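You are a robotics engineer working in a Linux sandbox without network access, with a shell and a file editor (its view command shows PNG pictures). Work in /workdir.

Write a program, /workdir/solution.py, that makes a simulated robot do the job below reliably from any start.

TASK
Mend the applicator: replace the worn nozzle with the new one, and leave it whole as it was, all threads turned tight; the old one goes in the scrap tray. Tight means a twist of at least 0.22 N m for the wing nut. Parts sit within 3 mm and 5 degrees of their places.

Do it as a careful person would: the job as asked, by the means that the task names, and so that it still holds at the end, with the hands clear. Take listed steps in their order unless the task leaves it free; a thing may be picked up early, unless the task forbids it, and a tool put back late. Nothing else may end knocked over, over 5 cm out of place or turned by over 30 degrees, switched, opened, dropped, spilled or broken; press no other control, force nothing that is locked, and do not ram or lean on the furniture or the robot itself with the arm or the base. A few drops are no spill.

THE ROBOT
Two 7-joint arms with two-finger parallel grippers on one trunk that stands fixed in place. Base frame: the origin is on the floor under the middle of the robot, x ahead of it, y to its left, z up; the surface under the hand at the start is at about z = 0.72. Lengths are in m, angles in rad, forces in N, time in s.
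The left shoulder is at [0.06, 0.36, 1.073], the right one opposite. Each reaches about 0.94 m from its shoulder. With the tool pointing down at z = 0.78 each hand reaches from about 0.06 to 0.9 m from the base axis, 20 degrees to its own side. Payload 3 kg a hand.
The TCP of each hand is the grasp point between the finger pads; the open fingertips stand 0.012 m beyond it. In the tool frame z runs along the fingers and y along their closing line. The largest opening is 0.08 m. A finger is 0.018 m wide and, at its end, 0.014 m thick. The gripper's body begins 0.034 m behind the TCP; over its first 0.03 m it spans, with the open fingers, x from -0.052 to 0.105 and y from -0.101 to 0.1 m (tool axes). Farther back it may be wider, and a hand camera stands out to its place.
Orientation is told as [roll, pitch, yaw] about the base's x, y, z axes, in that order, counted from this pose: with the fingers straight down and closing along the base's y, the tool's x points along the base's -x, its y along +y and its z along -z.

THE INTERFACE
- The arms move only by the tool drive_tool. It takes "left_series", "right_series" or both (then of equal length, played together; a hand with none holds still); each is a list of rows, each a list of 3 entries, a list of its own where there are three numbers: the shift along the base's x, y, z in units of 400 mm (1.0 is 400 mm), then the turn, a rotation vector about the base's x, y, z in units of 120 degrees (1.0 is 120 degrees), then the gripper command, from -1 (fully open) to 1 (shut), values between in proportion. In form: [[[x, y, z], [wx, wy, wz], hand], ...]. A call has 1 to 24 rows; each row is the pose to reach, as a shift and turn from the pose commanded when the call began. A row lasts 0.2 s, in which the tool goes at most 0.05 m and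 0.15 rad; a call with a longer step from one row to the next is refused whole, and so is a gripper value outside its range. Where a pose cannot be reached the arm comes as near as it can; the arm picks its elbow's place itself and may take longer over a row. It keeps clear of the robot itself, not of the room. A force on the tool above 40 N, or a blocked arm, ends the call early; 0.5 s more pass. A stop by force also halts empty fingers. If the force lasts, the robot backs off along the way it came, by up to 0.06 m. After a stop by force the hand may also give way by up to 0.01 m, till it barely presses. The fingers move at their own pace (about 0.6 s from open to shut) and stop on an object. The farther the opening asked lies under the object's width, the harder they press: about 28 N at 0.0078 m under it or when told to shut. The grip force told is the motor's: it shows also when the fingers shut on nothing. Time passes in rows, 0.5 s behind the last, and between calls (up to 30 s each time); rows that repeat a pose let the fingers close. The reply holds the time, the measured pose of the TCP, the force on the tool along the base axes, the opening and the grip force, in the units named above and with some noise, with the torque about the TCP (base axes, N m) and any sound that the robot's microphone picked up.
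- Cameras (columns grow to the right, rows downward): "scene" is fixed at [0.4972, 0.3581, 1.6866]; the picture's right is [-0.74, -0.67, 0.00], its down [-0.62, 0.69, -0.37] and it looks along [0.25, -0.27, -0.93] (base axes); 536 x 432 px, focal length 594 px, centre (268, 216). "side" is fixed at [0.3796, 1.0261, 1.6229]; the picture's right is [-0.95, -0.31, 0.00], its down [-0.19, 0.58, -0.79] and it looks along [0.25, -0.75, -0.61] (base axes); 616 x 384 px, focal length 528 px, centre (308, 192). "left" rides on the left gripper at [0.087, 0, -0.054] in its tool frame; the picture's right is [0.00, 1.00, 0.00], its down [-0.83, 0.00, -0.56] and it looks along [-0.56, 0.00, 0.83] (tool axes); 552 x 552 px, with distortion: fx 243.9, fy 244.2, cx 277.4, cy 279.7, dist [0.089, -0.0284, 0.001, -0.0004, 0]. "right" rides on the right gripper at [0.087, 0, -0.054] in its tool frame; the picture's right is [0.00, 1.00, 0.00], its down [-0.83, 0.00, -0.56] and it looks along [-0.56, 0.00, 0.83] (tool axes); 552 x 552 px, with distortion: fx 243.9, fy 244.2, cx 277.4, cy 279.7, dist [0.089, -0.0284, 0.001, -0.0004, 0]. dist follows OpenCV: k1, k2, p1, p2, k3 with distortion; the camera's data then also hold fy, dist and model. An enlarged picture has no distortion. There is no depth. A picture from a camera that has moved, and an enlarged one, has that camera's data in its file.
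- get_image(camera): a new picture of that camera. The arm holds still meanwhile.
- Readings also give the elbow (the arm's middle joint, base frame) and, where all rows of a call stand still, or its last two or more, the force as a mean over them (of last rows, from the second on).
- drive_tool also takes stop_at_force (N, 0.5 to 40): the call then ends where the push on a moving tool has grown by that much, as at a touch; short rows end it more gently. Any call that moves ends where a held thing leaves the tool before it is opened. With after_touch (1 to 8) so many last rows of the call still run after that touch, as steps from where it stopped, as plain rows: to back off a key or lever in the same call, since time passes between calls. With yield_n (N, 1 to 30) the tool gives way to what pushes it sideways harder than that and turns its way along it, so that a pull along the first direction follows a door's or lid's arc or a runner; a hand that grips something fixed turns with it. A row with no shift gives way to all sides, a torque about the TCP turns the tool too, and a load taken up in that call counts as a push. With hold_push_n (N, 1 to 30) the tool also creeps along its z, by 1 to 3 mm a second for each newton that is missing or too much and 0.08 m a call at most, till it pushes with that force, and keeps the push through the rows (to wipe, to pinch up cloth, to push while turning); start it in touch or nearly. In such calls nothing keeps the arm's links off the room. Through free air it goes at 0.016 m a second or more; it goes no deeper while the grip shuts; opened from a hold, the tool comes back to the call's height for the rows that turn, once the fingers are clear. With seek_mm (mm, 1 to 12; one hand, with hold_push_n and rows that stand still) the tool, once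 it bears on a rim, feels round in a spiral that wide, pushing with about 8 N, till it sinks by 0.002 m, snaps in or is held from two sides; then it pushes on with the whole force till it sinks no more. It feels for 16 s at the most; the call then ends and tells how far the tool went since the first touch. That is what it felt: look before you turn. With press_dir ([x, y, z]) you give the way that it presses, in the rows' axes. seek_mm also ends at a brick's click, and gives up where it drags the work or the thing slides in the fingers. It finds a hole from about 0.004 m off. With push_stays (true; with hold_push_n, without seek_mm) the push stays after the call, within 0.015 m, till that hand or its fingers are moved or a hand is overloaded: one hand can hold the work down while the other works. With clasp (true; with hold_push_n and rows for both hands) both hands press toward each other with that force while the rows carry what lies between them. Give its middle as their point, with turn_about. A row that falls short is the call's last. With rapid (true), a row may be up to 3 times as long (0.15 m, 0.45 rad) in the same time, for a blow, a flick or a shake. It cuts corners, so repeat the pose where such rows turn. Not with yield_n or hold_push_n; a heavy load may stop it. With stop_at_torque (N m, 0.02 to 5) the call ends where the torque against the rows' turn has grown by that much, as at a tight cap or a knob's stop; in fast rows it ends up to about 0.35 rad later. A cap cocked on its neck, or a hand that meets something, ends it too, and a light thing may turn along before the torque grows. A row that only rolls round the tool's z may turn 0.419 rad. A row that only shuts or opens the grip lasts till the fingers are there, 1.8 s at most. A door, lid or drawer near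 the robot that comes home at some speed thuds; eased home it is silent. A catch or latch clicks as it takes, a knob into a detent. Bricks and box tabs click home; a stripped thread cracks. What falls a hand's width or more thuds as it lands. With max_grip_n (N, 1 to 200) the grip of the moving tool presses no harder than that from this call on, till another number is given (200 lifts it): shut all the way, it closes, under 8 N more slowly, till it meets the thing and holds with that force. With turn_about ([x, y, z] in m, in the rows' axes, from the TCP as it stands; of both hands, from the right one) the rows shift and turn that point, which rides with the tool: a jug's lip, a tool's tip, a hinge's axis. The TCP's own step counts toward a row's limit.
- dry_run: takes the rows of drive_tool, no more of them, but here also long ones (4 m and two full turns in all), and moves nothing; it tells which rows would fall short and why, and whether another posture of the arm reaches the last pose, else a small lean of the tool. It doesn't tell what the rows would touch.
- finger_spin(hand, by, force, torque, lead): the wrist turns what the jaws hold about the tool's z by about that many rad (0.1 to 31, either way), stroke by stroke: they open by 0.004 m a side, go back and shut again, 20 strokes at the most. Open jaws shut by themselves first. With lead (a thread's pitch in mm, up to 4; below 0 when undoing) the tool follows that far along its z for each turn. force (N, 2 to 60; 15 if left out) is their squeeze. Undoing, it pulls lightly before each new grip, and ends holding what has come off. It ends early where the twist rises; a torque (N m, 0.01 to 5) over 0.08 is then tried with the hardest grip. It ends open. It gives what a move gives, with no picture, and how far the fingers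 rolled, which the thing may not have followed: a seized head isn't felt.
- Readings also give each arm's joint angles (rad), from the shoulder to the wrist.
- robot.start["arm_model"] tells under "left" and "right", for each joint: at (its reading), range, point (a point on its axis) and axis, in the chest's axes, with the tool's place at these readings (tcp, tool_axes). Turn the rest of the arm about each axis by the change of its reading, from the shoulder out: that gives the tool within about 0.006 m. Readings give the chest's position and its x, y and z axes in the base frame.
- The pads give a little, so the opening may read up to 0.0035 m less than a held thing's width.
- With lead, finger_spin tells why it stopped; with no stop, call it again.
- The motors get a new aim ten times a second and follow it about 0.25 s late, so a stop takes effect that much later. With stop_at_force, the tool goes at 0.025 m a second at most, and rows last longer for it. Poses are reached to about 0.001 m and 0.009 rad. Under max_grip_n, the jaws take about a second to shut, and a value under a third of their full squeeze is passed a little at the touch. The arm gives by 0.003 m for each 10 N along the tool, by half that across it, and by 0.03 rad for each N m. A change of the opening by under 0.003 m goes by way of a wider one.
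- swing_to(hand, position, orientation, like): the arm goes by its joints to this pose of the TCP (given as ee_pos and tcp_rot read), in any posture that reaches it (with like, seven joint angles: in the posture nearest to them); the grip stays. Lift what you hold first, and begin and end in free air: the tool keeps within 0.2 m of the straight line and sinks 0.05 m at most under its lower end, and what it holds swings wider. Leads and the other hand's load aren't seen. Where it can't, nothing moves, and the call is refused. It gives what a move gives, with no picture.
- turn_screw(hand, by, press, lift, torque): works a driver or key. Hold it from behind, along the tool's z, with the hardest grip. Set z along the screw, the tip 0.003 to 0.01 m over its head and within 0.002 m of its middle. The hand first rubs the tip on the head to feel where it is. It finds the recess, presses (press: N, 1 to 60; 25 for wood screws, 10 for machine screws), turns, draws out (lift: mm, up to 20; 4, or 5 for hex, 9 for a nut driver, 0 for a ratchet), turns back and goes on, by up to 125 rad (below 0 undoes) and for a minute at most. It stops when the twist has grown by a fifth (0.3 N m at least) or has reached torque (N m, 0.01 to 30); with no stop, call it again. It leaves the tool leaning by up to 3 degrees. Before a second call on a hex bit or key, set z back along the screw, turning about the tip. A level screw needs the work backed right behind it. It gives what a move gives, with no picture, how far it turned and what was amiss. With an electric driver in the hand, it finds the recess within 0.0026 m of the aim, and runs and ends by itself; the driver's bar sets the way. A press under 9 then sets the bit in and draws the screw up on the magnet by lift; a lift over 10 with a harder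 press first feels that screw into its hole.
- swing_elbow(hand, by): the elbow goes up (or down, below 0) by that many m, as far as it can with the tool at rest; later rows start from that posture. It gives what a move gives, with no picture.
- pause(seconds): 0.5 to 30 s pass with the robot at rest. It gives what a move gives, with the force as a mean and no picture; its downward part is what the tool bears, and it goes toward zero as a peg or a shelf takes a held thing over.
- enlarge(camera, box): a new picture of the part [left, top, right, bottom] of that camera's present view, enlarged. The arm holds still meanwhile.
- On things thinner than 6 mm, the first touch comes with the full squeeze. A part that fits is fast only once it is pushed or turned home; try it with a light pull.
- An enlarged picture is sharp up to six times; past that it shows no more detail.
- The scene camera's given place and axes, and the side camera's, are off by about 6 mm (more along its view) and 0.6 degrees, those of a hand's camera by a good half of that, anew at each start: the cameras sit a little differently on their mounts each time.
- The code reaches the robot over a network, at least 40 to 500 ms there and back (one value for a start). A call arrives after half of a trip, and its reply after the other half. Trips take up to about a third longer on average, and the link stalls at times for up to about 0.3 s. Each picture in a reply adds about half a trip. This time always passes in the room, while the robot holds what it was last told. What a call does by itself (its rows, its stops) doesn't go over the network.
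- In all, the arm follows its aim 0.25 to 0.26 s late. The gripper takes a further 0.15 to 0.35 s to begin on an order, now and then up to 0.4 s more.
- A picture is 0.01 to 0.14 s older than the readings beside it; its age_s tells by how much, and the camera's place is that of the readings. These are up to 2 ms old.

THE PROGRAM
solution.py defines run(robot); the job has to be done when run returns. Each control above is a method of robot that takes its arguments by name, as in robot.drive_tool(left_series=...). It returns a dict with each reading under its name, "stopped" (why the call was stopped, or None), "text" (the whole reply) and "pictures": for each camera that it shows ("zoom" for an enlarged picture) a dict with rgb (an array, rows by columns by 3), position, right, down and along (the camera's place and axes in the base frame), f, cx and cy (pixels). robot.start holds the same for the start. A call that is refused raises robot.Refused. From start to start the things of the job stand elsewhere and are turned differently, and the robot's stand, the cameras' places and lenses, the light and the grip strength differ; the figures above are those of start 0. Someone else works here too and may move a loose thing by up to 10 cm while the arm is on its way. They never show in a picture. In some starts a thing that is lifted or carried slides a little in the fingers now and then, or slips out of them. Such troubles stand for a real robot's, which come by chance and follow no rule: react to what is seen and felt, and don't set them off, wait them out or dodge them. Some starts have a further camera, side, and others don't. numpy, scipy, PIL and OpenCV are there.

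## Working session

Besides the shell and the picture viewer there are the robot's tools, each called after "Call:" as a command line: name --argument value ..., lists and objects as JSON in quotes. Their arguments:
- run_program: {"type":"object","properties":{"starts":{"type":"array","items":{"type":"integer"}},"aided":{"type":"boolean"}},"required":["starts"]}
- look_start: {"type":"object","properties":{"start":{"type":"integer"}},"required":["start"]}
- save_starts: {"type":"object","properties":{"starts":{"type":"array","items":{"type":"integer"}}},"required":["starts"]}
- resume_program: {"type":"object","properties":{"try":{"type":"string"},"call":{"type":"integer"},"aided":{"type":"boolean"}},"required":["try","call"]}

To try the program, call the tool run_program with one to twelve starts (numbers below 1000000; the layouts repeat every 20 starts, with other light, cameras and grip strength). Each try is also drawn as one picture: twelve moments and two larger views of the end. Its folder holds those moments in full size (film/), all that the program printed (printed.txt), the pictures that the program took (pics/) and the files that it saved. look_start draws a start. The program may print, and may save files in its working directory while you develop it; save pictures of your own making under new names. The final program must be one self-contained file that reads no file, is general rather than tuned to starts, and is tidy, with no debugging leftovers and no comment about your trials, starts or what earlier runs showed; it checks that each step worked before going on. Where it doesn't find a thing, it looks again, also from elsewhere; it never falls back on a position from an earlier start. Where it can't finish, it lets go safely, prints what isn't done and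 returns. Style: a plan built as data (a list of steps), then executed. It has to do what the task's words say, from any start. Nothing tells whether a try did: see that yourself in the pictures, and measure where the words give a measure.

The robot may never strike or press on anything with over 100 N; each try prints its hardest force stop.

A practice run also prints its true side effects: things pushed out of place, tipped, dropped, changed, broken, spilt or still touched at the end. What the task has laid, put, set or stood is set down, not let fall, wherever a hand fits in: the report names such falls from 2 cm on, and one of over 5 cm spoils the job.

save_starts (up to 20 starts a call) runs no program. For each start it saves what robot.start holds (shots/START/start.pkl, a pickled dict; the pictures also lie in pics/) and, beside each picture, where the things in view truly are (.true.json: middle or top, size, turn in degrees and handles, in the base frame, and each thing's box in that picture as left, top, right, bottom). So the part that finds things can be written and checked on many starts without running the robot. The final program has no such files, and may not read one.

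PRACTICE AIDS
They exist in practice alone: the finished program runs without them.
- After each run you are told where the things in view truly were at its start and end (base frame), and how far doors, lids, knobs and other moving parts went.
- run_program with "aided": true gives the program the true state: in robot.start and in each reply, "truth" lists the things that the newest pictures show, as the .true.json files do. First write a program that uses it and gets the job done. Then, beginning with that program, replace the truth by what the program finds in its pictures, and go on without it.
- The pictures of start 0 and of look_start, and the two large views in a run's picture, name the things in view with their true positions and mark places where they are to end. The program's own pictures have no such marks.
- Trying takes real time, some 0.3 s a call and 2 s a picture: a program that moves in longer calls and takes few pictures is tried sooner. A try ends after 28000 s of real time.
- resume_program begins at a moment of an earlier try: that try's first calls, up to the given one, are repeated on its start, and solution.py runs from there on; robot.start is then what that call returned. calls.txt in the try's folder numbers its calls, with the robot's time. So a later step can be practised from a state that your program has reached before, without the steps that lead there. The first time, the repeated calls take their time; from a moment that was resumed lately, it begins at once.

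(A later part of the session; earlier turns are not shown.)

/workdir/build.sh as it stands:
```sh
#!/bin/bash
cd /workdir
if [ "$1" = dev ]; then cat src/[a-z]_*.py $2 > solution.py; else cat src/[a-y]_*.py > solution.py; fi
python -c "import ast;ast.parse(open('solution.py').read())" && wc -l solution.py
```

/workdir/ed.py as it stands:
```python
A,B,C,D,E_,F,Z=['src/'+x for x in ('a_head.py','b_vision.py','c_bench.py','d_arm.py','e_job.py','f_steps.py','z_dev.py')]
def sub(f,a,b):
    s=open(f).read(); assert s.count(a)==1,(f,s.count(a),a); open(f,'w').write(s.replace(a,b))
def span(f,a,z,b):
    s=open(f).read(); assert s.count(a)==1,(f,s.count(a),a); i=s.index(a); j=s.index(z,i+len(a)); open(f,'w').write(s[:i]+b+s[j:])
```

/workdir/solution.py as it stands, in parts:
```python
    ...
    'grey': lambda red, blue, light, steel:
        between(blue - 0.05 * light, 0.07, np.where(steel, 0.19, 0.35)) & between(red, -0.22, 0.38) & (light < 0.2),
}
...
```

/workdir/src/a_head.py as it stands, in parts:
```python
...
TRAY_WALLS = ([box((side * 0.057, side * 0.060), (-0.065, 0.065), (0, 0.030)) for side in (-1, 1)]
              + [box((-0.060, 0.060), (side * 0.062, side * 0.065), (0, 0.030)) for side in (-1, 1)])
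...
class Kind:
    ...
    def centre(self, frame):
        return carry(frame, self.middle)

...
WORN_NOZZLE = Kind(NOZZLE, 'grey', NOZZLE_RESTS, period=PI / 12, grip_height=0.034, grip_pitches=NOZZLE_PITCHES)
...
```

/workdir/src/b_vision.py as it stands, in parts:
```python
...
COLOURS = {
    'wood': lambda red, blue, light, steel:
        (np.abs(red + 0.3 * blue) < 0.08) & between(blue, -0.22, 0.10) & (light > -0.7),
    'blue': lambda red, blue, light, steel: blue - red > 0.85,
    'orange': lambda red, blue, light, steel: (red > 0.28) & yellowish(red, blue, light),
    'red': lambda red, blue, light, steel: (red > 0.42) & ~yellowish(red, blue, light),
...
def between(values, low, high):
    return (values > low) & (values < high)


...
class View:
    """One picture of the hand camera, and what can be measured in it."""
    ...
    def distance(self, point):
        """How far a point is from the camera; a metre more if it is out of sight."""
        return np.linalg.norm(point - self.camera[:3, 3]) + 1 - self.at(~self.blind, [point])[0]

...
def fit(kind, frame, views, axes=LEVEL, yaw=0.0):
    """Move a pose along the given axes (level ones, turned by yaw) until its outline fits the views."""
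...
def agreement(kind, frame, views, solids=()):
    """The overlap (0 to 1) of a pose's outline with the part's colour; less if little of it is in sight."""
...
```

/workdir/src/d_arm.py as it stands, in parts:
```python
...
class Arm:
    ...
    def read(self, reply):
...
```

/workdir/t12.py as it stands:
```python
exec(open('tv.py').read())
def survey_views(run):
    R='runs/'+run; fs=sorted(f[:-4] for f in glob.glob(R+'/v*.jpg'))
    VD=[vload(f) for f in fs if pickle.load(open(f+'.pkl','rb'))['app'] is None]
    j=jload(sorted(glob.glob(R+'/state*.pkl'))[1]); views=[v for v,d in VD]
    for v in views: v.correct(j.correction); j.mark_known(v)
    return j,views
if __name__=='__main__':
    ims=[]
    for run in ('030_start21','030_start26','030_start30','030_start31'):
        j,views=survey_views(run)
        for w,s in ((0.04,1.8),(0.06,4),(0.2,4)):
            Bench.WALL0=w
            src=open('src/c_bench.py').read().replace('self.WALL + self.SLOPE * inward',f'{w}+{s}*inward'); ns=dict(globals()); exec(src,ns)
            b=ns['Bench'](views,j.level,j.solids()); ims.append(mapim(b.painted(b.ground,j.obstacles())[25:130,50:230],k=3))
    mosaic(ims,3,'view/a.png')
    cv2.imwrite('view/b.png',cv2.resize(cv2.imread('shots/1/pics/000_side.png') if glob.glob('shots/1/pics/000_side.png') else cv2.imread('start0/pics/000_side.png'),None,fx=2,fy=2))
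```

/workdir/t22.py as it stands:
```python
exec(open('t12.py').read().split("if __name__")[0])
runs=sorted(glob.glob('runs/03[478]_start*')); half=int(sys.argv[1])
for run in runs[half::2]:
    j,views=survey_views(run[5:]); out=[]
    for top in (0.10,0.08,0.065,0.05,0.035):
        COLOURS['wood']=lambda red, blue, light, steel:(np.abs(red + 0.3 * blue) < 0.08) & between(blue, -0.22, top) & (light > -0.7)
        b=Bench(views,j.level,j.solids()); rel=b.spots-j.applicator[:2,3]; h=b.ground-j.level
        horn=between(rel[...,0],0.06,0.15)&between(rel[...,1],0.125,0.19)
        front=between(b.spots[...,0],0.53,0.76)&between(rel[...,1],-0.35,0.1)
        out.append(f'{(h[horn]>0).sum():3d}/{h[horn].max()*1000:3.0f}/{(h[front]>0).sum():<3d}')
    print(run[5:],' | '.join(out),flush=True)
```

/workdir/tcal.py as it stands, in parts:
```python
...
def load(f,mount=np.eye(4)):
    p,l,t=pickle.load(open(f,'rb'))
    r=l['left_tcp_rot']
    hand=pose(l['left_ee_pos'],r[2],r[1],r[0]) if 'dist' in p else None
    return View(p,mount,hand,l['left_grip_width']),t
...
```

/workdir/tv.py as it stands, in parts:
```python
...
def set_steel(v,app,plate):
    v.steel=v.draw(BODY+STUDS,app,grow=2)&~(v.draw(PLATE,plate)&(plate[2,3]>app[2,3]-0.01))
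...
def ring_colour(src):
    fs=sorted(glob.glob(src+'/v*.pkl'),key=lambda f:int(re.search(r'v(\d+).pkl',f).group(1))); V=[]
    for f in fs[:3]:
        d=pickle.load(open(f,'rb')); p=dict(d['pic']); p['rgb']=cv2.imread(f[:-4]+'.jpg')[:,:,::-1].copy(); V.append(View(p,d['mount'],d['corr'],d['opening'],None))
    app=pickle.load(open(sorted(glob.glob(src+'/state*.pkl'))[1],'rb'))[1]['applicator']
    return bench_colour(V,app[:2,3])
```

View /workdir/view/a.png

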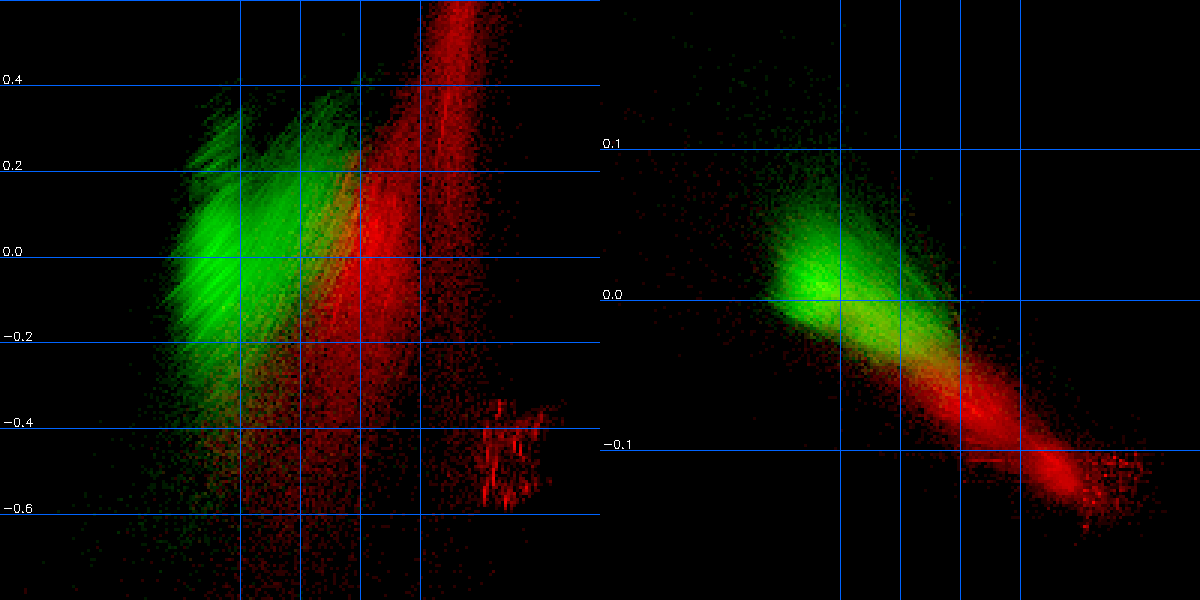

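```bash
cd /workdir && python - <<'EOF'
import pickle,numpy as np
H,B=pickle.load(open('hb.pkl','rb'))
ok=lambda X:(np.abs(X[:,0]+0.3*X[:,1])<0.08)&(X[:,1]>-0.22)&(X[:,2]>-0.7)
B=B[ok(B)]
for kr in (0,0.5,1,2):
  for kl in (0,0.08,0.15,0.25):
    f=lambda X:X[:,1]-kr*X[:,0]-kl*X[:,2].clip(-0.25,0.25)
    o=[]
    for q in (99,99.7):
        t=np.percentile(f(B),q); o.append(f'q{q} t {t:.3f} horn-as-wood {((f(H)<t)&ok(H)).mean():.3f}')
    print(kr,kl,*o)
EOF
sed -e 's/for top in (.*):/for top in (0.10,0.085,0.075,0.065,0.055):/' -e 's/between(blue, -0.22, top)/between(blue, -0.22, top+0.15*light.clip(-0.25,0.2))/' t22.py > t24.py
(OMP_NUM_THREADS=1 timeout 550 python t24.py 0 > /tmp/o0 & OMP_NUM_THREADS=1 timeout 550 python t24.py 1 > /tmp/o1; wait); sort /tmp/o0 /tmp/o1
```

```text
0 0 q99 t 0.081 horn-as-wood 0.166 q99.7 t 0.091 horn-as-wood 0.232
0 0.08 q99 t 0.072 horn-as-wood 0.095 q99.7 t 0.082 horn-as-wood 0.138
0 0.15 q99 t 0.069 horn-as-wood 0.072 q99.7 t 0.080 horn-as-wood 0.117
0 0.25 q99 t 0.072 horn-as-wood 0.095 q99.7 t 0.086 horn-as-wood 0.182
0.5 0 q99 t 0.093 horn-as-wood 0.114 q99.7 t 0.107 horn-as-wood 0.164
0.5 0.08 q99 t 0.084 horn-as-wood 0.071 q99.7 t 0.097 horn-as-wood 0.099
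0.5 0.15 q99 t 0.079 horn-as-wood 0.050 q99.7 t 0.092 horn-as-wood 0.069
0.5 0.25 q99 t 0.077 horn-as-wood 0.032 q99.7 t 0.092 horn-as-wood 0.063
1 0 q99 t 0.107 horn-as-wood 0.098 q99.7 t 0.127 horn-as-wood 0.142
1 0.08 q99 t 0.098 horn-as-wood 0.066 q99.7 t 0.115 horn-as-wood 0.091
1 0.15 q99 t 0.092 horn-as-wood 0.048 q99.7 t 0.108 horn-as-wood 0.065
1 0.25 q99 t 0.088 horn-as-wood 0.031 q99.7 t 0.105 horn-as-wood 0.047
2 0 q99 t 0.139 horn-as-wood 0.088 q99.7 t 0.168 horn-as-wood 0.127
2 0.08 q99 t 0.128 horn-as-wood 0.065 q99.7 t 0.155 horn-as-wood 0.091
2 0.15 q99 t 0.121 horn-as-wood 0.051 q99.7 t 0.146 horn-as-wood 0.070
2 0.25 q99 t 0.117 horn-as-wood 0.037 q99.7 t 0.136 horn-as-wood 0.049
034_start40 122/ 98/0   | 148/110/0   | 152/110/0   | 155/110/0   | 163/110/3  
034_start42 117/ 98/0   | 154/110/0   | 166/110/0   | 171/110/0   | 174/110/2  
034_start43  95/ 72/0   | 146/110/0   | 155/110/0   | 160/110/0   | 162/110/1  
034_start44 128/106/0   | 147/110/0   | 165/110/0   | 169/110/0   | 173/110/0  
034_start45   0/  0/0   |  76/ 60/0   | 128/106/0   | 139/106/0   | 161/110/2  
034_start48 145/106/0   | 165/106/0   | 170/110/0   | 174/110/1   | 180/110/4  
034_start49   0/  0/0   |  57/ 60/0   | 135/110/0   | 148/110/0   | 149/110/2  
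034_start50  43/ 40/0   | 136/110/0   | 147/110/0   | 155/110/0   | 166/110/24 
034_start52  18/ 40/0   | 141/110/0   | 163/110/0   | 177/110/1   | 188/110/6  
034_start53  98/ 98/0   | 134/110/0   | 142/110/0   | 148/110/0   | 156/110/0  
034_start54  99/106/0   | 130/106/0   | 145/110/0   | 155/110/0   | 158/110/1  
034_start55 154/106/0   | 160/110/0   | 168/110/0   | 173/110/0   | 177/110/1  
037_start71 123/ 98/0   | 145/106/3   | 153/110/6   | 155/110/7   | 162/110/11 
038_start200 111/106/0   | 136/106/0   | 152/106/0   | 158/110/0   | 162/110/0  
038_start201  94/ 72/0   | 124/106/0   | 145/106/0   | 152/106/0   | 158/110/0  
038_start202 127/106/0   | 146/110/0   | 151/110/0   | 164/110/0   | 177/110/3  
038_start203  66/ 60/0   | 141/110/0   | 152/110/0   | 160/110/0   | 166/110/4  
038_start204 120/106/0   | 142/110/0   | 150/110/0   | 151/110/0   | 160/110/1  
038_start205 117/ 90/0   | 156/110/0   | 165/110/0   | 167/110/1   | 174/110/2  
038_start206  82/ 72/0   | 125/106/0   | 140/106/0   | 143/106/0   | 145/110/4  
038_start207 106/106/0   | 129/106/0   | 152/110/0   | 156/110/0   | 160/110/0  
038_start208 135/106/0   | 157/110/0   | 160/110/0   | 171/110/2   | 179/110/5  
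038_start209 132/106/0   | 165/110/0   | 171/110/0   | 173/110/0   | 177/110/0  
038_start210 111/106/0   | 134/110/0   | 146/110/0   | 153/110/2   | 161/110/18 
038_start211   0/  0/0   | 106/ 98/0   | 132/106/0   | 147/110/0   | 155/110/3  
```

```bash
cd /workdir && sed -e 's/for top in (.*):/for top in (0.11,0.095,0.08,0.065,0.05):/' -e 's/between(blue, -0.22, top)/between(blue, -0.22, top+0.5*red+0.2*light.clip(-0.25,0.2))/' t22.py > t24.py
(OMP_NUM_THREADS=1 timeout 550 python t24.py 0 > /tmp/o0 & OMP_NUM_THREADS=1 timeout 550 python t24.py 1 > /tmp/o1; wait); sort /tmp/o0 /tmp/o1
```

```text
034_start40 148/110/0   | 152/110/0   | 160/110/0   | 165/110/4   | 170/110/25 
034_start42 160/110/0   | 169/110/0   | 171/110/0   | 176/110/1   | 182/110/19 
034_start43 147/110/0   | 151/110/0   | 161/110/0   | 167/110/1   | 172/110/3  
034_start44 157/110/0   | 168/110/0   | 172/110/0   | 176/110/2   | 180/110/20 
034_start45 115/ 98/0   | 134/106/0   | 151/106/0   | 168/110/1   | 179/110/16 
034_start48 162/106/0   | 170/110/0   | 175/110/0   | 185/110/4   | 188/110/43 
034_start49 103/ 98/0   | 136/110/0   | 149/110/0   | 158/110/2   | 166/110/6  
034_start50  76/ 72/0   | 140/106/0   | 153/110/0   | 165/110/1   | 171/110/48 
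034_start52 154/110/0   | 163/110/0   | 174/110/0   | 192/110/6   | 199/110/9  
034_start53 133/110/0   | 143/110/0   | 150/110/0   | 161/110/0   | 173/110/14 
034_start54 132/106/0   | 147/110/0   | 157/110/0   | 160/110/1   | 164/110/3  
034_start55 164/106/0   | 172/110/0   | 177/110/0   | 187/110/0   | 195/110/19 
037_start71 149/106/2   | 153/110/6   | 159/110/9   | 169/110/12  | 181/110/33 
038_start200 146/106/0   | 156/110/0   | 159/110/0   | 164/110/0   | 176/110/5  
038_start201 123/106/0   | 139/106/0   | 154/110/0   | 162/110/0   | 171/110/9  
038_start202 150/110/0   | 170/110/0   | 176/110/0   | 180/110/3   | 185/110/31 
038_start203 148/110/0   | 155/110/0   | 164/110/0   | 169/110/2   | 177/110/40 
038_start204 147/110/0   | 151/110/0   | 159/110/0   | 162/110/0   | 180/110/49 
038_start205 141/106/0   | 165/110/0   | 168/110/0   | 175/110/1   | 184/110/25 
038_start206 133/106/0   | 140/106/0   | 144/106/0   | 146/110/4   | 161/110/6  
038_start207 145/106/0   | 155/106/0   | 158/110/0   | 165/110/0   | 173/110/20 
038_start208 160/110/0   | 163/110/0   | 172/110/1   | 180/110/5   | 183/110/36 
038_start209 164/110/0   | 169/110/0   | 175/110/0   | 179/110/0   | 187/110/26 
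038_start210 107/106/0   | 134/110/0   | 148/110/0   | 162/110/0   | 171/110/108
038_start211 110/ 98/0   | 133/106/0   | 152/110/0   | 158/110/1   | 166/110/20 
```

```bash
cd /workdir && python - <<'EOF'
from ed import *
sub(B,"""        (np.abs(red + 0.3 * blue) < 0.08) & between(blue, -0.22, 0.10) & (light > -0.7),""",
"""        between(blue, -0.22, 0.088 + 0.5 * red + 0.2 * light.clip(-0.25, 0.2))
        & (np.abs(red + 0.3 * blue) < 0.08) & (light > -0.7),""")
EOF
cat > t25.py <<'EOF'
exec(open('tv.py').read())
runs=[r for r in sorted(glob.glob('runs/03[0148]_start*')) if glob.glob(r+'/v003.jpg')][int(sys.argv[1])::2]
opts=[(0.07,0.05,0),(0.055,0.05,0),(0.04,0.05,0),(0.07,0.15,0),(0.055,0.15,0),(0.075,0.15,0.5),(0.06,0.15,0.5)]
R=[]
for run in runs:
    wn=ring_colour(run)
    for f in sorted(glob.glob(run+'/v*.pkl')):
        d=pickle.load(open(f,'rb')); k=WORN_NOZZLE; fr=d['parts']['worn nozzle']
        if d['app'] is None or fr is None or d['held']=='worn nozzle' or 'worn nozzle' in d['lost'] or fr[2,3]>0.76: continue
        p=dict(d['pic']); p['rgb']=cv2.imread(f[:-4]+'.jpg')[:,:,::-1].copy()
        v=View(p,d['mount'],d['corr'],d['opening'],wn); set_steel(v,d['app'],d['parts']['clamp plate'])
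        if v.distance(k.centre(fr))>0.2: continue
        a=[]
        for t,kl,kr in opts:
            COLOURS['grey']=lambda red, blue, light, steel: (blue-kl*light.clip(-0.5)-kr*red.clip(max=0)>t)&(blue - 0.05 * light<np.where(steel, 0.19, 0.35)) & between(red, -0.22, 0.38) & (light < 0.2)
            v.masks={}; a.append(agreement(k,fit(k,fr,[v]),[v],[(TRAY_WALLS,d['parts']['scrap tray'])]))
        if max(a)>0.7: R.append(a)
R=np.array(R); print(len(R)); 
for o,r in zip(opts,R.T): print(o,np.round([r.mean(),*np.percentile(r,[0,5,20])],3))
EOF
(OMP_NUM_THREADS=1 timeout 550 python t25.py 0 > /tmp/o0 & OMP_NUM_THREADS=1 timeout 550 python t25.py 1 > /tmp/o1; wait); cat /tmp/o0 /tmp/o1
```

```text
34
(0.07, 0.05, 0) [0.944 0.813 0.873 0.932]
(0.055, 0.05, 0) [0.948 0.818 0.879 0.938]
(0.04, 0.05, 0) [0.95  0.823 0.881 0.94 ]
(0.07, 0.15, 0) [0.952 0.827 0.881 0.942]
(0.055, 0.15, 0) [0.953 0.827 0.882 0.944]
(0.075, 0.15, 0.5) [0.95  0.827 0.881 0.941]
(0.06, 0.15, 0.5) [0.952 0.827 0.882 0.941]
44
(0.07, 0.05, 0) [0.948 0.852 0.903 0.926]
(0.055, 0.05, 0) [0.954 0.854 0.917 0.942]
(0.04, 0.05, 0) [0.956 0.857 0.917 0.945]
(0.07, 0.15, 0) [0.954 0.858 0.889 0.934]
(0.055, 0.15, 0) [0.947 0.819 0.86  0.906]
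(0.075, 0.15, 0.5) [0.955 0.857 0.907 0.937]
(0.06, 0.15, 0.5) [0.948 0.843 0.862 0.906]
```

```bash
cd /workdir && python - <<'EOF'
from ed import *
sub(B,"between(blue - 0.05 * light, 0.07, np.where","between(blue - 0.05 * light, 0.055, np.where")
EOF
./build.sh; awk 'length>120' solution.py | wc -l; sed -n '/^COLOURS/,/^}/p' solution.py; cp solution.py fallback_v3.py
```

```text
1825 solution.py
0
COLOURS = {
    'wood': lambda red, blue, light, steel:
        between(blue, -0.22, 0.088 + 0.5 * red + 0.2 * light.clip(-0.25, 0.2))
        & (np.abs(red + 0.3 * blue) < 0.08) & (light > -0.7),
    'blue': lambda red, blue, light, steel: blue - red > 0.85,
    'orange': lambda red, blue, light, steel: (red > 0.28) & yellowish(red, blue, light),
    'red': lambda red, blue, light, steel: (red > 0.42) & ~yellowish(red, blue, light),
    'black': lambda red, blue, light, steel:
        between(blue, np.minimum(0.185 + 0.25 * light, 0.19), 0.35 - 0.35 * light.clip(max=0))
        & (red < 0.3) & (~steel | (light < -0.75)),
    'grey': lambda red, blue, light, steel:
        between(blue - 0.05 * light, 0.055, np.where(steel, 0.19, 0.35)) & between(red, -0.22, 0.38) & (light < 0.2),
}
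```

Call:
run_program --starts '[64,65,68,69,70,72,74,75,76,77,78,91]'

```text
start 64: the program ran to its end; ended at 752 s after 352 calls; force stops 0; side effects: none; picture: runs/039_start64/film.png
truly, at the start (base frame, m): new nozzle middle [0.66, 0.202, 0.75], turned -78.0 degrees; clamp plate middle [0.735, 0.2, 0.794], turned -90.0 degrees; wing nut middle [0.735, 0.256, 0.813], turned -90.0 degrees; wing nut middle [0.735, 0.144, 0.813], turned -90.0 degrees; worn nozzle middle [0.735, 0.2, 0.803], turned -90.0 degrees; scrap top [0.656, -0.15, 0.724], turned -89.0 degrees; green plug middle [0.621, 0.345, 0.727], turned 1.0 degrees; scrap tray middle [0.656, -0.15, 0.735], turned -89.0 degrees; blue plug middle [0.657, 0.405, 0.727], turned 1.0 degrees; red plug middle [0.693, 0.345, 0.727], turned 1.0 degrees; white plug middle [0.729, 0.405, 0.727], turned 1.0 degrees
truly, at the end (base frame, m): new nozzle middle [0.736, 0.199, 0.803], turned -108.0 degrees; clamp plate middle [0.736, 0.199, 0.794], turned -90.0 degrees; wing nut middle [0.735, 0.256, 0.813], turned 61.0 degrees; wing nut middle [0.735, 0.144, 0.813], turned 22.0 degrees; worn nozzle middle [0.655, -0.15, 0.754], turned -90.0 degrees; scrap top [0.656, -0.15, 0.724], turned -89.0 degrees; green plug middle [0.621, 0.345, 0.727], turned 1.0 degrees; blue plug middle [0.657, 0.405, 0.727], turned 1.0 degrees; red plug middle [0.693, 0.345, 0.727], turned 1.0 degrees; white plug middle [0.729, 0.405, 0.727], turned 1.0 degrees
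done: move the right arm out of the way
done: survey the bench
done: find room for the parts
done: unscrew the left nut and put it aside
done: unscrew the right nut and put it aside
done: put the clamp plate aside
done: put the worn nozzle in the scrap tray
done: fit the new nozzle
done: fit the clamp plate
done: start the left nut on its stud
done: run the left nut down
done: start the right nut on its stud
done: run the right nut down
the right nut is tight: it bore 0.77 N m (0.22 asked)
done: tighten the right nut
the left nut is tight: it bore 0.68 N m (0.22 asked)
done: tighten the left nut
the right nut is tight: it bore 0.83 N m (0.22 asked)
done: try the right nut again
the clamp plate sits 0.9 mm from its place and leans 0.1 degrees
the new nozzle sits 0.9 mm from its place and leans 0.0 degrees
the left nut sits 0.8 mm from its place and leans 0.0 degrees
the right nut sits 1.0 mm from its place and leans 0.0 degrees
done: inspect the applicator
done: look into the scrap tray

start 65: the program ran to its end; ended at 949 s after 377 calls; force stops 0; side effects: none; picture: runs/039_start65/film.png
truly, at the start (base frame, m): new nozzle middle [0.631, 0.017, 0.75], turned -139.0 degrees; clamp plate middle [0.735, 0.2, 0.794], turned -90.0 degrees; wing nut middle [0.735, 0.256, 0.813], turned -90.0 degrees; wing nut middle [0.735, 0.144, 0.813], turned -90.0 degrees; worn nozzle middle [0.735, 0.2, 0.803], turned -90.0 degrees; scrap top [0.667, -0.133, 0.724], turned -76.0 degrees; green plug middle [0.621, 0.345, 0.727], turned 1.0 degrees; blue plug middle [0.657, 0.405, 0.727], turned 1.0 degrees; red plug middle [0.693, 0.345, 0.727], turned 1.0 degrees; scrap tray middle [0.667, -0.133, 0.735], turned -76.0 degrees; white plug middle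 [0.729, 0.405, 0.727], turned 1.0 degrees
truly, at the end (base frame, m): new nozzle middle [0.736, 0.2, 0.803], turned -160.0 degrees; clamp plate middle [0.736, 0.199, 0.794], turned -90.0 degrees; wing nut middle [0.735, 0.256, 0.813], turned 57.0 degrees; wing nut middle [0.735, 0.144, 0.813], turned 13.0 degrees; worn nozzle middle [0.657, -0.126, 0.754], turned -37.0 degrees; scrap top [0.667, -0.133, 0.724], turned -76.0 degrees; green plug middle [0.621, 0.345, 0.727], turned 1.0 degrees; blue plug middle [0.657, 0.405, 0.727], turned 1.0 degrees; red plug middle [0.693, 0.345, 0.727], turned 1.0 degrees; white plug middle [0.729, 0.405, 0.727], turned 1.0 degrees
done: move the right arm out of the way
done: survey the bench
done: find room for the parts
done: unscrew the left nut and put it aside
done: unscrew the right nut and put it aside
done: put the clamp plate aside
put the worn nozzle in the scrap tray: the worn nozzle has slid far down in the fingers
done: put the worn nozzle in the scrap tray
done: fit the new nozzle
done: fit the clamp plate
done: start the left nut on its stud
done: run the left nut down
done: start the right nut on its stud
done: run the right nut down
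the right nut is tight: it bore 0.97 N m (0.22 asked)
done: tighten the right nut
the left nut is tight: it bore 0.67 N m (0.22 asked)
done: tighten the left nut
the right nut is tight: it bore 0.78 N m (0.22 asked)
done: try the right nut again
the clamp plate sits 0.8 mm from its place and leans 0.2 degrees
the new nozzle sits 0.5 mm from its place and leans 0.0 degrees
the left nut sits 1.1 mm from its place and leans 0.0 degrees
the right nut sits 0.8 mm from its place and leans 0.0 degrees
done: inspect the applicator
done: look into the scrap tray

start 68: the program ran to its end; ended at 900 s after 353 calls; force stops 0; side effects: none; picture: runs/039_start68/film.png
truly, at the start (base frame, m): new nozzle middle [0.817, 0.065, 0.75], turned -74.0 degrees; clamp plate middle [0.735, 0.2, 0.794], turned -90.0 degrees; wing nut middle [0.735, 0.256, 0.813], turned -90.0 degrees; wing nut middle [0.735, 0.144, 0.813], turned -90.0 degrees; worn nozzle middle [0.735, 0.2, 0.803], turned -90.0 degrees; scrap top [0.789, -0.122, 0.724], turned -121.0 degrees; green plug middle [0.621, 0.345, 0.727], turned 1.0 degrees; blue plug middle [0.657, 0.405, 0.727], turned 1.0 degrees; red plug middle [0.693, 0.345, 0.727], turned 1.0 degrees; white plug middle [0.729, 0.405, 0.727], turned 1.0 degrees
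truly, at the end (base frame, m): new nozzle middle [0.736, 0.201, 0.803], turned 77.0 degrees; clamp plate middle [0.736, 0.2, 0.794], turned -90.0 degrees; wing nut middle [0.735, 0.256, 0.813], turned 56.0 degrees; wing nut middle [0.735, 0.144, 0.813], turned 26.0 degrees; worn nozzle middle [0.77, -0.11, 0.754], turned -105.0 degrees; scrap top [0.789, -0.122, 0.724], turned -121.0 degrees; green plug middle [0.621, 0.345, 0.727], turned 1.0 degrees; blue plug middle [0.657, 0.405, 0.727], turned 1.0 degrees; red plug middle [0.693, 0.345, 0.727], turned 1.0 degrees; white plug middle [0.729, 0.405, 0.727], turned 1.0 degrees
done: move the right arm out of the way
done: survey the bench
done: find room for the parts
done: unscrew the left nut and put it aside
done: unscrew the right nut and put it aside
done: put the clamp plate aside
done: put the worn nozzle in the scrap tray
done: fit the new nozzle
done: fit the clamp plate
done: start the left nut on its stud
done: run the left nut down
done: start the right nut on its stud
done: run the right nut down
the right nut is tight: it bore 0.69 N m (0.22 asked)
done: tighten the right nut
the left nut is tight: it bore 0.68 N m (0.22 asked)
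done: tighten the left nut
the right nut is tight: it bore 0.68 N m (0.22 asked)
done: try the right nut again
the clamp plate sits 0.8 mm from its place and leans 0.5 degrees
the new nozzle sits 0.8 mm from its place and leans 0.0 degrees
the left nut sits 1.1 mm from its place and leans 0.0 degrees
the right nut sits 0.6 mm from its place and leans 0.0 degrees
done: inspect the applicator
done: look into the scrap tray

start 69: the program ran to its end; ended at 860 s after 370 calls; force stops 0; side effects: none; picture: runs/039_start69/film.png
truly, at the start (base frame, m): new nozzle middle [0.595, 0.207, 0.75], turned 135.0 degrees; clamp plate middle [0.735, 0.2, 0.794], turned -90.0 degrees; wing nut middle [0.735, 0.256, 0.813], turned -90.0 degrees; wing nut middle [0.735, 0.144, 0.813], turned -90.0 degrees; worn nozzle middle [0.735, 0.2, 0.803], turned -90.0 degrees; scrap top [0.714, -0.054, 0.724], turned -55.0 degrees; scrap tray middle [0.714, -0.054, 0.735], turned -55.0 degrees; green plug middle [0.621, 0.345, 0.727], turned 1.0 degrees; blue plug middle [0.657, 0.405, 0.727], turned 1.0 degrees; red plug middle [0.693, 0.345, 0.727], turned 1.0 degrees; white plug middle [0.729, 0.405, 0.727], turned 1.0 degrees
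truly, at the end (base frame, m): new nozzle middle [0.735, 0.2, 0.803], turned 108.0 degrees; clamp plate middle [0.735, 0.199, 0.794], turned -90.0 degrees; wing nut middle [0.735, 0.256, 0.813], turned 56.0 degrees; wing nut middle [0.735, 0.144, 0.813], turned 27.0 degrees; worn nozzle middle [0.713, -0.055, 0.754], turned -75.0 degrees; scrap top [0.714, -0.054, 0.724], turned -55.0 degrees; green plug middle [0.621, 0.345, 0.727], turned 1.0 degrees; blue plug middle [0.657, 0.405, 0.727], turned 1.0 degrees; red plug middle [0.693, 0.345, 0.727], turned 1.0 degrees; white plug middle [0.729, 0.405, 0.727], turned 1.0 degrees
done: move the right arm out of the way
done: survey the bench
done: find room for the parts
done: unscrew the left nut and put it aside
done: unscrew the right nut and put it aside
done: put the clamp plate aside
done: put the worn nozzle in the scrap tray
done: fit the new nozzle
done: fit the clamp plate
done: start the left nut on its stud
done: run the left nut down
done: start the right nut on its stud
done: run the right nut down
the right nut is tight: it bore 0.66 N m (0.22 asked)
done: tighten the right nut
the left nut is tight: it bore 0.73 N m (0.22 asked)
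done: tighten the left nut
the right nut is tight: it bore 0.77 N m (0.22 asked)
done: try the right nut again
the clamp plate sits 1.8 mm from its place and leans 0.4 degrees
the new nozzle sits 0.6 mm from its place and leans 0.0 degrees
the left nut sits 0.7 mm from its place and leans 0.0 degrees
the right nut sits 1.9 mm from its place and leans 0.0 degrees
done: inspect the applicator
done: look into the scrap tray

start 70: the program ran to its end; ended at 806 s after 375 calls; force stops 0; side effects: none; picture: runs/039_start70/film.png
truly, at the start (base frame, m): new nozzle middle [0.77, 0.322, 0.75], turned -6.0 degrees; clamp plate middle [0.735, 0.2, 0.794], turned -90.0 degrees; wing nut middle [0.735, 0.256, 0.813], turned -90.0 degrees; wing nut middle [0.735, 0.144, 0.813], turned -90.0 degrees; worn nozzle middle [0.735, 0.2, 0.803], turned -90.0 degrees; scrap top [0.752, -0.095, 0.724], turned -83.0 degrees; green plug middle [0.621, 0.345, 0.727], turned 1.0 degrees; blue plug middle [0.657, 0.405, 0.727], turned 1.0 degrees; red plug middle [0.693, 0.345, 0.727], turned 1.0 degrees; white plug middle [0.729, 0.405, 0.727], turned 1.0 degrees; scrap tray middle [0.752, -0.095, 0.735], turned -83.0 degrees
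truly, at the end (base frame, m): new nozzle middle [0.735, 0.199, 0.803], turned -78.0 degrees; clamp plate middle [0.735, 0.199, 0.794], turned -90.0 degrees; wing nut middle [0.735, 0.256, 0.813], turned 50.0 degrees; wing nut middle [0.735, 0.144, 0.813], turned -156.0 degrees; worn nozzle middle [0.741, -0.089, 0.754], turned -89.0 degrees; scrap top [0.752, -0.095, 0.724], turned -83.0 degrees; green plug middle [0.621, 0.345, 0.727], turned 1.0 degrees; blue plug middle [0.657, 0.405, 0.727], turned 1.0 degrees; red plug middle [0.693, 0.345, 0.727], turned 1.0 degrees; white plug middle [0.729, 0.405, 0.727], turned 1.0 degrees
done: move the right arm out of the way
done: survey the bench
done: find room for the parts
done: unscrew the left nut and put it aside
done: unscrew the right nut and put it aside
done: put the clamp plate aside
done: put the worn nozzle in the scrap tray
done: fit the new nozzle
done: fit the clamp plate
done: start the left nut on its stud
done: run the left nut down
done: start the right nut on its stud
done: run the right nut down
the right nut is tight: it bore 0.77 N m (0.22 asked)
done: tighten the right nut
the left nut is tight: it bore 0.66 N m (0.22 asked)
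done: tighten the left nut
the right nut is tight: it bore 0.86 N m (0.22 asked)
done: try the right nut again
the clamp plate sits 1.3 mm from its place and leans 0.1 degrees
the new nozzle sits 1.1 mm from its place and leans 0.0 degrees
the left nut sits 0.7 mm from its place and leans 0.0 degrees
the right nut sits 1.2 mm from its place and leans 0.0 degrees
done: inspect the applicator
done: look into the scrap tray

start 72: the program ran to its end; ended at 1003 s after 450 calls; force stops 0; side effects: none; picture: runs/039_start72/film.png
truly, at the start (base frame, m): new nozzle middle [0.609, 0.124, 0.75], turned 159.0 degrees; clamp plate middle [0.735, 0.2, 0.794], turned -90.0 degrees; wing nut middle [0.735, 0.256, 0.813], turned -90.0 degrees; wing nut middle [0.735, 0.144, 0.813], turned -90.0 degrees; worn nozzle middle [0.735, 0.2, 0.803], turned -90.0 degrees; scrap top [0.67, -0.148, 0.724], turned -94.0 degrees; scrap tray middle [0.67, -0.148, 0.735], turned -94.0 degrees; green plug middle [0.621, 0.345, 0.727], turned 1.0 degrees; blue plug middle [0.657, 0.405, 0.727], turned 1.0 degrees; red plug middle [0.693, 0.345, 0.727], turned 1.0 degrees; white plug middle [0.729, 0.405, 0.727], turned 1.0 degrees
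truly, at the end (base frame, m): new nozzle middle [0.736, 0.2, 0.803], turned 146.0 degrees; clamp plate middle [0.736, 0.2, 0.794], turned -90.0 degrees; wing nut middle [0.735, 0.256, 0.813], turned -121.0 degrees; wing nut middle [0.735, 0.144, 0.813], turned 23.0 degrees; worn nozzle middle [0.671, -0.148, 0.754], turned -90.0 degrees; scrap top [0.67, -0.148, 0.724], turned -94.0 degrees; green plug middle [0.621, 0.345, 0.727], turned 1.0 degrees; blue plug middle [0.657, 0.405, 0.727], turned 1.0 degrees; red plug middle [0.693, 0.345, 0.727], turned 1.0 degrees; white plug middle [0.729, 0.405, 0.727], turned 1.0 degrees
done: move the right arm out of the way
done: survey the bench
done: find room for the parts
done: unscrew the left nut and put it aside
done: unscrew the right nut and put it aside
done: put the clamp plate aside
done: put the worn nozzle in the scrap tray
done: fit the new nozzle
fit the clamp plate: a move was stopped (stopped in row 7 (left hand): the held thing left the tool; the commanded pose is now the measured one)
the clamp plate slipped out of the fingers
done: fit the clamp plate
done: start the left nut on its stud
done: run the left nut down
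done: start the right nut on its stud
done: run the right nut down
the right nut is tight: it bore 0.71 N m (0.22 asked)
done: tighten the right nut
the left nut is tight: it bore 0.71 N m (0.22 asked)
done: tighten the left nut
the right nut is tight: it bore 0.71 N m (0.22 asked)
done: try the right nut again
the clamp plate sits 0.9 mm from its place and leans 0.3 degrees
the new nozzle sits 0.9 mm from its place and leans 0.0 degrees
the left nut sits 0.9 mm from its place and leans 0.0 degrees
the right nut sits 0.8 mm from its place and leans 0.0 degrees
done: inspect the applicator
done: look into the scrap tray

start 74: the program ran to its end; ended at 925 s after 374 calls; force stops 0; side effects: none; picture: runs/039_start74/film.png
truly, at the start (base frame, m): new nozzle middle [0.631, -0.008, 0.75], turned -44.0 degrees; clamp plate middle [0.735, 0.2, 0.794], turned -90.0 degrees; wing nut middle [0.735, 0.256, 0.813], turned -90.0 degrees; wing nut middle [0.735, 0.144, 0.813], turned -90.0 degrees; worn nozzle middle [0.735, 0.2, 0.803], turned -90.0 degrees; scrap top [0.822, -0.072, 0.724], turned -78.0 degrees; green plug middle [0.621, 0.345, 0.727], turned 1.0 degrees; red plug middle [0.693, 0.345, 0.727], turned 1.0 degrees; blue plug middle [0.657, 0.405, 0.727], turned 1.0 degrees; white plug middle [0.729, 0.405, 0.727], turned 1.0 degrees; scrap tray middle [0.822, -0.072, 0.735], turned -78.0 degrees
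truly, at the end (base frame, m): new nozzle middle [0.735, 0.2, 0.803], turned -59.0 degrees; clamp plate middle [0.735, 0.199, 0.794], turned -90.0 degrees; wing nut middle [0.735, 0.256, 0.813], turned 44.0 degrees; wing nut middle [0.735, 0.144, 0.813], turned 28.0 degrees; worn nozzle middle [0.803, -0.062, 0.754], turned -75.0 degrees; scrap top [0.822, -0.072, 0.724], turned -78.0 degrees; green plug middle [0.621, 0.345, 0.727], turned 1.0 degrees; blue plug middle [0.657, 0.405, 0.727], turned 1.0 degrees; red plug middle [0.693, 0.345, 0.727], turned 1.0 degrees; white plug middle [0.729, 0.405, 0.727], turned 1.0 degrees
done: move the right arm out of the way
done: survey the bench
done: find room for the parts
done: unscrew the left nut and put it aside
done: unscrew the right nut and put it aside
done: put the clamp plate aside
done: put the worn nozzle in the scrap tray
done: fit the new nozzle
done: fit the clamp plate
done: start the left nut on its stud
done: run the left nut down
done: start the right nut on its stud
done: run the right nut down
the right nut is tight: it bore 0.69 N m (0.22 asked)
done: tighten the right nut
the left nut is tight: it bore 0.67 N m (0.22 asked)
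done: tighten the left nut
the right nut is tight: it bore 0.94 N m (0.22 asked)
done: try the right nut again
the clamp plate sits 1.7 mm from its place and leans 0.2 degrees
the new nozzle sits 0.6 mm from its place and leans 0.0 degrees
the left nut sits 0.7 mm from its place and leans 0.0 degrees
the right nut sits 0.7 mm from its place and leans 0.0 degrees
done: inspect the applicator
done: look into the scrap tray

start 75: the program ran to its end; ended at 905 s after 353 calls; force stops 0; side effects: none; picture: runs/039_start75/film.png
truly, at the start (base frame, m): new nozzle middle [0.668, 0.155, 0.75], turned 8.0 degrees; clamp plate middle [0.735, 0.15, 0.794], turned -90.0 degrees; wing nut middle [0.735, 0.206, 0.813], turned -90.0 degrees; wing nut middle [0.735, 0.094, 0.813], turned -90.0 degrees; worn nozzle middle [0.735, 0.15, 0.803], turned -90.0 degrees; scrap top [0.677, -0.004, 0.724], turned 116.0 degrees; green plug middle [0.621, 0.295, 0.727], turned 1.0 degrees; blue plug middle [0.657, 0.355, 0.727], turned 1.0 degrees; red plug middle [0.693, 0.295, 0.727], turned 1.0 degrees; white plug middle [0.729, 0.355, 0.727], turned 1.0 degrees; scrap tray middle [0.677, -0.004, 0.735], turned 116.0 degrees
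truly, at the end (base frame, m): new nozzle middle [0.735, 0.15, 0.803], turned -33.0 degrees; clamp plate middle [0.735, 0.15, 0.794], turned -91.0 degrees; wing nut middle [0.735, 0.206, 0.813], turned 50.0 degrees; wing nut middle [0.735, 0.094, 0.813], turned 17.0 degrees; worn nozzle middle [0.677, -0.004, 0.754], turned -105.0 degrees; scrap top [0.677, -0.004, 0.724], turned 116.0 degrees; green plug middle [0.621, 0.295, 0.727], turned 1.0 degrees; blue plug middle [0.657, 0.355, 0.727], turned 1.0 degrees; red plug middle [0.693, 0.295, 0.727], turned 1.0 degrees; white plug middle [0.729, 0.355, 0.727], turned 1.0 degrees
done: move the right arm out of the way
done: survey the bench
done: find room for the parts
done: unscrew the left nut and put it aside
done: unscrew the right nut and put it aside
done: put the clamp plate aside
done: put the worn nozzle in the scrap tray
done: fit the new nozzle
done: fit the clamp plate
done: start the left nut on its stud
done: run the left nut down
done: start the right nut on its stud
done: run the right nut down
the right nut is tight: it bore 0.84 N m (0.22 asked)
done: tighten the right nut
the left nut is tight: it bore 0.66 N m (0.22 asked)
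done: tighten the left nut
the right nut is tight: it bore 1.14 N m (0.22 asked)
done: try the right nut again
the clamp plate sits 0.8 mm from its place and leans 0.2 degrees
the new nozzle sits 0.5 mm from its place and leans 0.0 degrees
the left nut sits 0.7 mm from its place and leans 0.0 degrees
the right nut sits 0.7 mm from its place and leans 0.0 degrees
done: inspect the applicator
done: look into the scrap tray

start 76: the program ran to its end; ended at 460 s after 236 calls; force stops 0; side effects: none; picture: runs/039_start76/film.png
truly, at the start (base frame, m): new nozzle middle [0.792, -0.026, 0.75], turned -123.0 degrees; clamp plate middle [0.735, 0.2, 0.794], turned -90.0 degrees; wing nut middle [0.735, 0.256, 0.813], turned -90.0 degrees; wing nut middle [0.735, 0.144, 0.813], turned -90.0 degrees; worn nozzle middle [0.735, 0.2, 0.803], turned -90.0 degrees; scrap top [0.64, -0.127, 0.724], turned -78.0 degrees; scrap tray middle [0.64, -0.127, 0.735], turned -78.0 degrees; green plug middle [0.621, 0.345, 0.727], turned 1.0 degrees; red plug middle [0.693, 0.345, 0.727], turned 1.0 degrees; blue plug middle [0.657, 0.405, 0.727], turned 1.0 degrees; white plug middle [0.729, 0.405, 0.727], turned 1.0 degrees; applicator leaflet middle [0.973, 0.015, 0.853], turned -91.0 degrees
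truly, at the end (base frame, m): new nozzle middle [0.792, -0.026, 0.75], turned -123.0 degrees; clamp plate middle [0.64, 0.05, 0.726], turned -90.0 degrees; wing nut middle [0.629, 0.21, 0.733], turned -22.0 degrees; wing nut middle [0.64, 0.16, 0.733], turned -22.0 degrees; worn nozzle middle [0.728, 0.06, 0.751], turned -88.0 degrees; scrap top [0.64, -0.134, 0.724], turned -80.0 degrees; green plug middle [0.621, 0.345, 0.727], turned 1.0 degrees; blue plug middle [0.657, 0.405, 0.727], turned 1.0 degrees; red plug middle [0.693, 0.345, 0.727], turned 1.0 degrees; white plug middle [0.729, 0.405, 0.727], turned 1.0 degrees
done: move the right arm out of the way
done: survey the bench
done: find room for the parts
done: unscrew the left nut and put it aside
done: unscrew the right nut and put it aside
done: put the clamp plate aside
put the worn nozzle in the scrap tray: the worn nozzle found no footing where it was to stand
put the worn nozzle in the scrap tray: the worn nozzle found no footing where it was to stand
put the worn nozzle in the scrap tray: the worn nozzle found no footing where it was to stand
put the worn nozzle in the scrap tray: the worn nozzle found no footing where it was to stand
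put the worn nozzle in the scrap tray: the worn nozzle found no footing where it was to stand
put the worn nozzle in the scrap tray: the worn nozzle found no footing where it was to stand
put the worn nozzle in the scrap tray: the worn nozzle found no footing where it was to stand
NOT DONE: put the worn nozzle in the scrap tray; fit the new nozzle; fit the clamp plate; start the left nut on its stud; run the left nut down; start the right nut on its stud; run the right nut down; tighten the right nut; tighten the left nut; try the right nut again; inspect the applicator; look into the scrap tray

start 77: the program ran to its end; ended at 836 s after 354 calls; force stops 0; side effects: none; picture: runs/039_start77/film.png
truly, at the start (base frame, m): new nozzle middle [0.611, 0.075, 0.75], turned -125.0 degrees; clamp plate middle [0.735, 0.2, 0.794], turned -90.0 degrees; wing nut middle [0.735, 0.256, 0.813], turned -90.0 degrees; wing nut middle [0.735, 0.144, 0.813], turned -90.0 degrees; worn nozzle middle [0.735, 0.2, 0.803], turned -90.0 degrees; scrap top [0.715, -0.156, 0.724], turned -90.0 degrees; green plug middle [0.621, 0.345, 0.727], turned 1.0 degrees; blue plug middle [0.657, 0.405, 0.727], turned 1.0 degrees; red plug middle [0.693, 0.345, 0.727], turned 1.0 degrees; white plug middle [0.729, 0.405, 0.727], turned 1.0 degrees; scrap tray middle [0.715, -0.156, 0.735], turned -90.0 degrees
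truly, at the end (base frame, m): new nozzle middle [0.735, 0.199, 0.803], turned -146.0 degrees; clamp plate middle [0.735, 0.199, 0.794], turned -90.0 degrees; wing nut middle [0.735, 0.256, 0.813], turned 58.0 degrees; wing nut middle [0.735, 0.144, 0.813], turned 22.0 degrees; worn nozzle middle [0.716, -0.156, 0.754], turned -90.0 degrees; scrap top [0.715, -0.156, 0.724], turned -90.0 degrees; green plug middle [0.621, 0.345, 0.727], turned 1.0 degrees; blue plug middle [0.657, 0.405, 0.727], turned 1.0 degrees; red plug middle [0.693, 0.345, 0.727], turned 1.0 degrees; white plug middle [0.729, 0.405, 0.727], turned 1.0 degrees
done: move the right arm out of the way
done: survey the bench
done: find room for the parts
done: unscrew the left nut and put it aside
done: unscrew the right nut and put it aside
done: put the clamp plate aside
done: put the worn nozzle in the scrap tray
done: fit the new nozzle
done: fit the clamp plate
done: start the left nut on its stud
done: run the left nut down
done: start the right nut on its stud
done: run the right nut down
the right nut is tight: it bore 0.79 N m (0.22 asked)
done: tighten the right nut
the left nut is tight: it bore 0.74 N m (0.22 asked)
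done: tighten the left nut
the right nut is tight: it bore 0.92 N m (0.22 asked)
done: try the right nut again
the clamp plate sits 1.1 mm from its place and leans 0.4 degrees
the new nozzle sits 0.6 mm from its place and leans 0.0 degrees
the left nut sits 0.8 mm from its place and leans 0.0 degrees
the right nut sits 0.9 mm from its place and leans 0.0 degrees
done: inspect the applicator
done: look into the scrap tray

start 78: the program ran to its end; ended at 814 s after 376 calls; force stops 0; side effects: none; picture: runs/039_start78/film.png
truly, at the start (base frame, m): new nozzle middle [0.594, -0.058, 0.75], turned -165.0 degrees; clamp plate middle [0.735, 0.2, 0.794], turned -90.0 degrees; wing nut middle [0.735, 0.256, 0.813], turned -90.0 degrees; wing nut middle [0.735, 0.144, 0.813], turned -90.0 degrees; worn nozzle middle [0.735, 0.2, 0.803], turned -90.0 degrees; scrap top [0.745, -0.109, 0.724], turned -80.0 degrees; scrap tray middle [0.745, -0.109, 0.735], turned -80.0 degrees; green plug middle [0.621, 0.345, 0.727], turned 1.0 degrees; blue plug middle [0.657, 0.405, 0.727], turned 1.0 degrees; red plug middle [0.693, 0.345, 0.727], turned 1.0 degrees
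truly, at the end (base frame, m): new nozzle middle [0.735, 0.199, 0.803], turned -166.0 degrees; clamp plate middle [0.736, 0.199, 0.794], turned -90.0 degrees; wing nut middle [0.735, 0.256, 0.813], turned 48.0 degrees; wing nut middle [0.735, 0.144, 0.813], turned 23.0 degrees; worn nozzle middle [0.747, -0.11, 0.754], turned -75.0 degrees; scrap top [0.745, -0.109, 0.724], turned -80.0 degrees; green plug middle [0.621, 0.345, 0.727], turned 1.0 degrees; blue plug middle [0.657, 0.405, 0.727], turned 1.0 degrees; red plug middle [0.693, 0.345, 0.727], turned 1.0 degrees; white plug middle [0.729, 0.405, 0.727], turned 1.0 degrees
done: move the right arm out of the way
done: survey the bench
done: find room for the parts
done: unscrew the left nut and put it aside
done: unscrew the right nut and put it aside
done: put the clamp plate aside
done: put the worn nozzle in the scrap tray
done: fit the new nozzle
done: fit the clamp plate
done: start the left nut on its stud
done: run the left nut down
done: start the right nut on its stud
done: run the right nut down
the right nut is tight: it bore 0.77 N m (0.22 asked)
done: tighten the right nut
the left nut is tight: it bore 0.74 N m (0.22 asked)
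done: tighten the left nut
the right nut is tight: it bore 0.78 N m (0.22 asked)
done: try the right nut again
the clamp plate sits 1.3 mm from its place and leans 0.0 degrees
the new nozzle sits 1.0 mm from its place and leans 0.0 degrees
the left nut sits 0.7 mm from its place and leans 0.0 degrees
the right nut sits 0.6 mm from its place and leans 0.0 degrees
done: inspect the applicator
done: look into the scrap tray

start 91: the program ran to its end; ended at 772 s after 353 calls; force stops 0; side effects: none; picture: runs/039_start91/film.png
truly, at the start (base frame, m): new nozzle middle [0.821, 0.103, 0.75], turned -131.0 degrees; clamp plate middle [0.735, 0.15, 0.794], turned -90.0 degrees; wing nut middle [0.735, 0.206, 0.813], turned -90.0 degrees; wing nut middle [0.735, 0.094, 0.813], turned -90.0 degrees; worn nozzle middle [0.735, 0.15, 0.803], turned -90.0 degrees; scrap top [0.663, 0.023, 0.724], turned 62.0 degrees; green plug middle [0.621, 0.295, 0.727], turned 1.0 degrees; blue plug middle [0.657, 0.355, 0.727], turned 1.0 degrees; scrap tray middle [0.663, 0.023, 0.735], turned 62.0 degrees; red plug middle [0.693, 0.295, 0.727], turned 1.0 degrees; white plug middle [0.729, 0.355, 0.727], turned 1.0 degrees
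truly, at the end (base frame, m): new nozzle middle [0.735, 0.149, 0.803], turned 22.0 degrees; clamp plate middle [0.735, 0.149, 0.794], turned -90.0 degrees; wing nut middle [0.735, 0.206, 0.813], turned 59.0 degrees; wing nut middle [0.735, 0.094, 0.813], turned 14.0 degrees; worn nozzle middle [0.663, 0.023, 0.754], turned -46.0 degrees; scrap top [0.663, 0.023, 0.724], turned 62.0 degrees; green plug middle [0.621, 0.295, 0.727], turned 1.0 degrees; blue plug middle [0.657, 0.355, 0.727], turned 1.0 degrees; red plug middle [0.693, 0.295, 0.727], turned 1.0 degrees; white plug middle [0.729, 0.355, 0.727], turned 1.0 degrees; scrap tray middle [0.663, 0.023, 0.735], turned 62.0 degrees
done: move the right arm out of the way
done: survey the bench
done: find room for the parts
done: unscrew the left nut and put it aside
done: unscrew the right nut and put it aside
done: put the clamp plate aside
done: put the worn nozzle in the scrap tray
done: fit the new nozzle
done: fit the clamp plate
done: start the left nut on its stud
done: run the left nut down
done: start the right nut on its stud
done: run the right nut down
the right nut is tight: it bore 0.85 N m (0.22 asked)
done: tighten the right nut
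the left nut is tight: it bore 0.70 N m (0.22 asked)
done: tighten the left nut
the right nut is tight: it bore 1.07 N m (0.22 asked)
done: try the right nut again
the clamp plate sits 0.9 mm from its place and leans 0.4 degrees
the new nozzle sits 0.4 mm from its place and leans 0.0 degrees
the left nut sits 0.6 mm from its place and leans 0.0 degrees
the right nut sits 0.7 mm from its place and leans 0.0 degrees
done: inspect the applicator
done: look into the scrap tray
```

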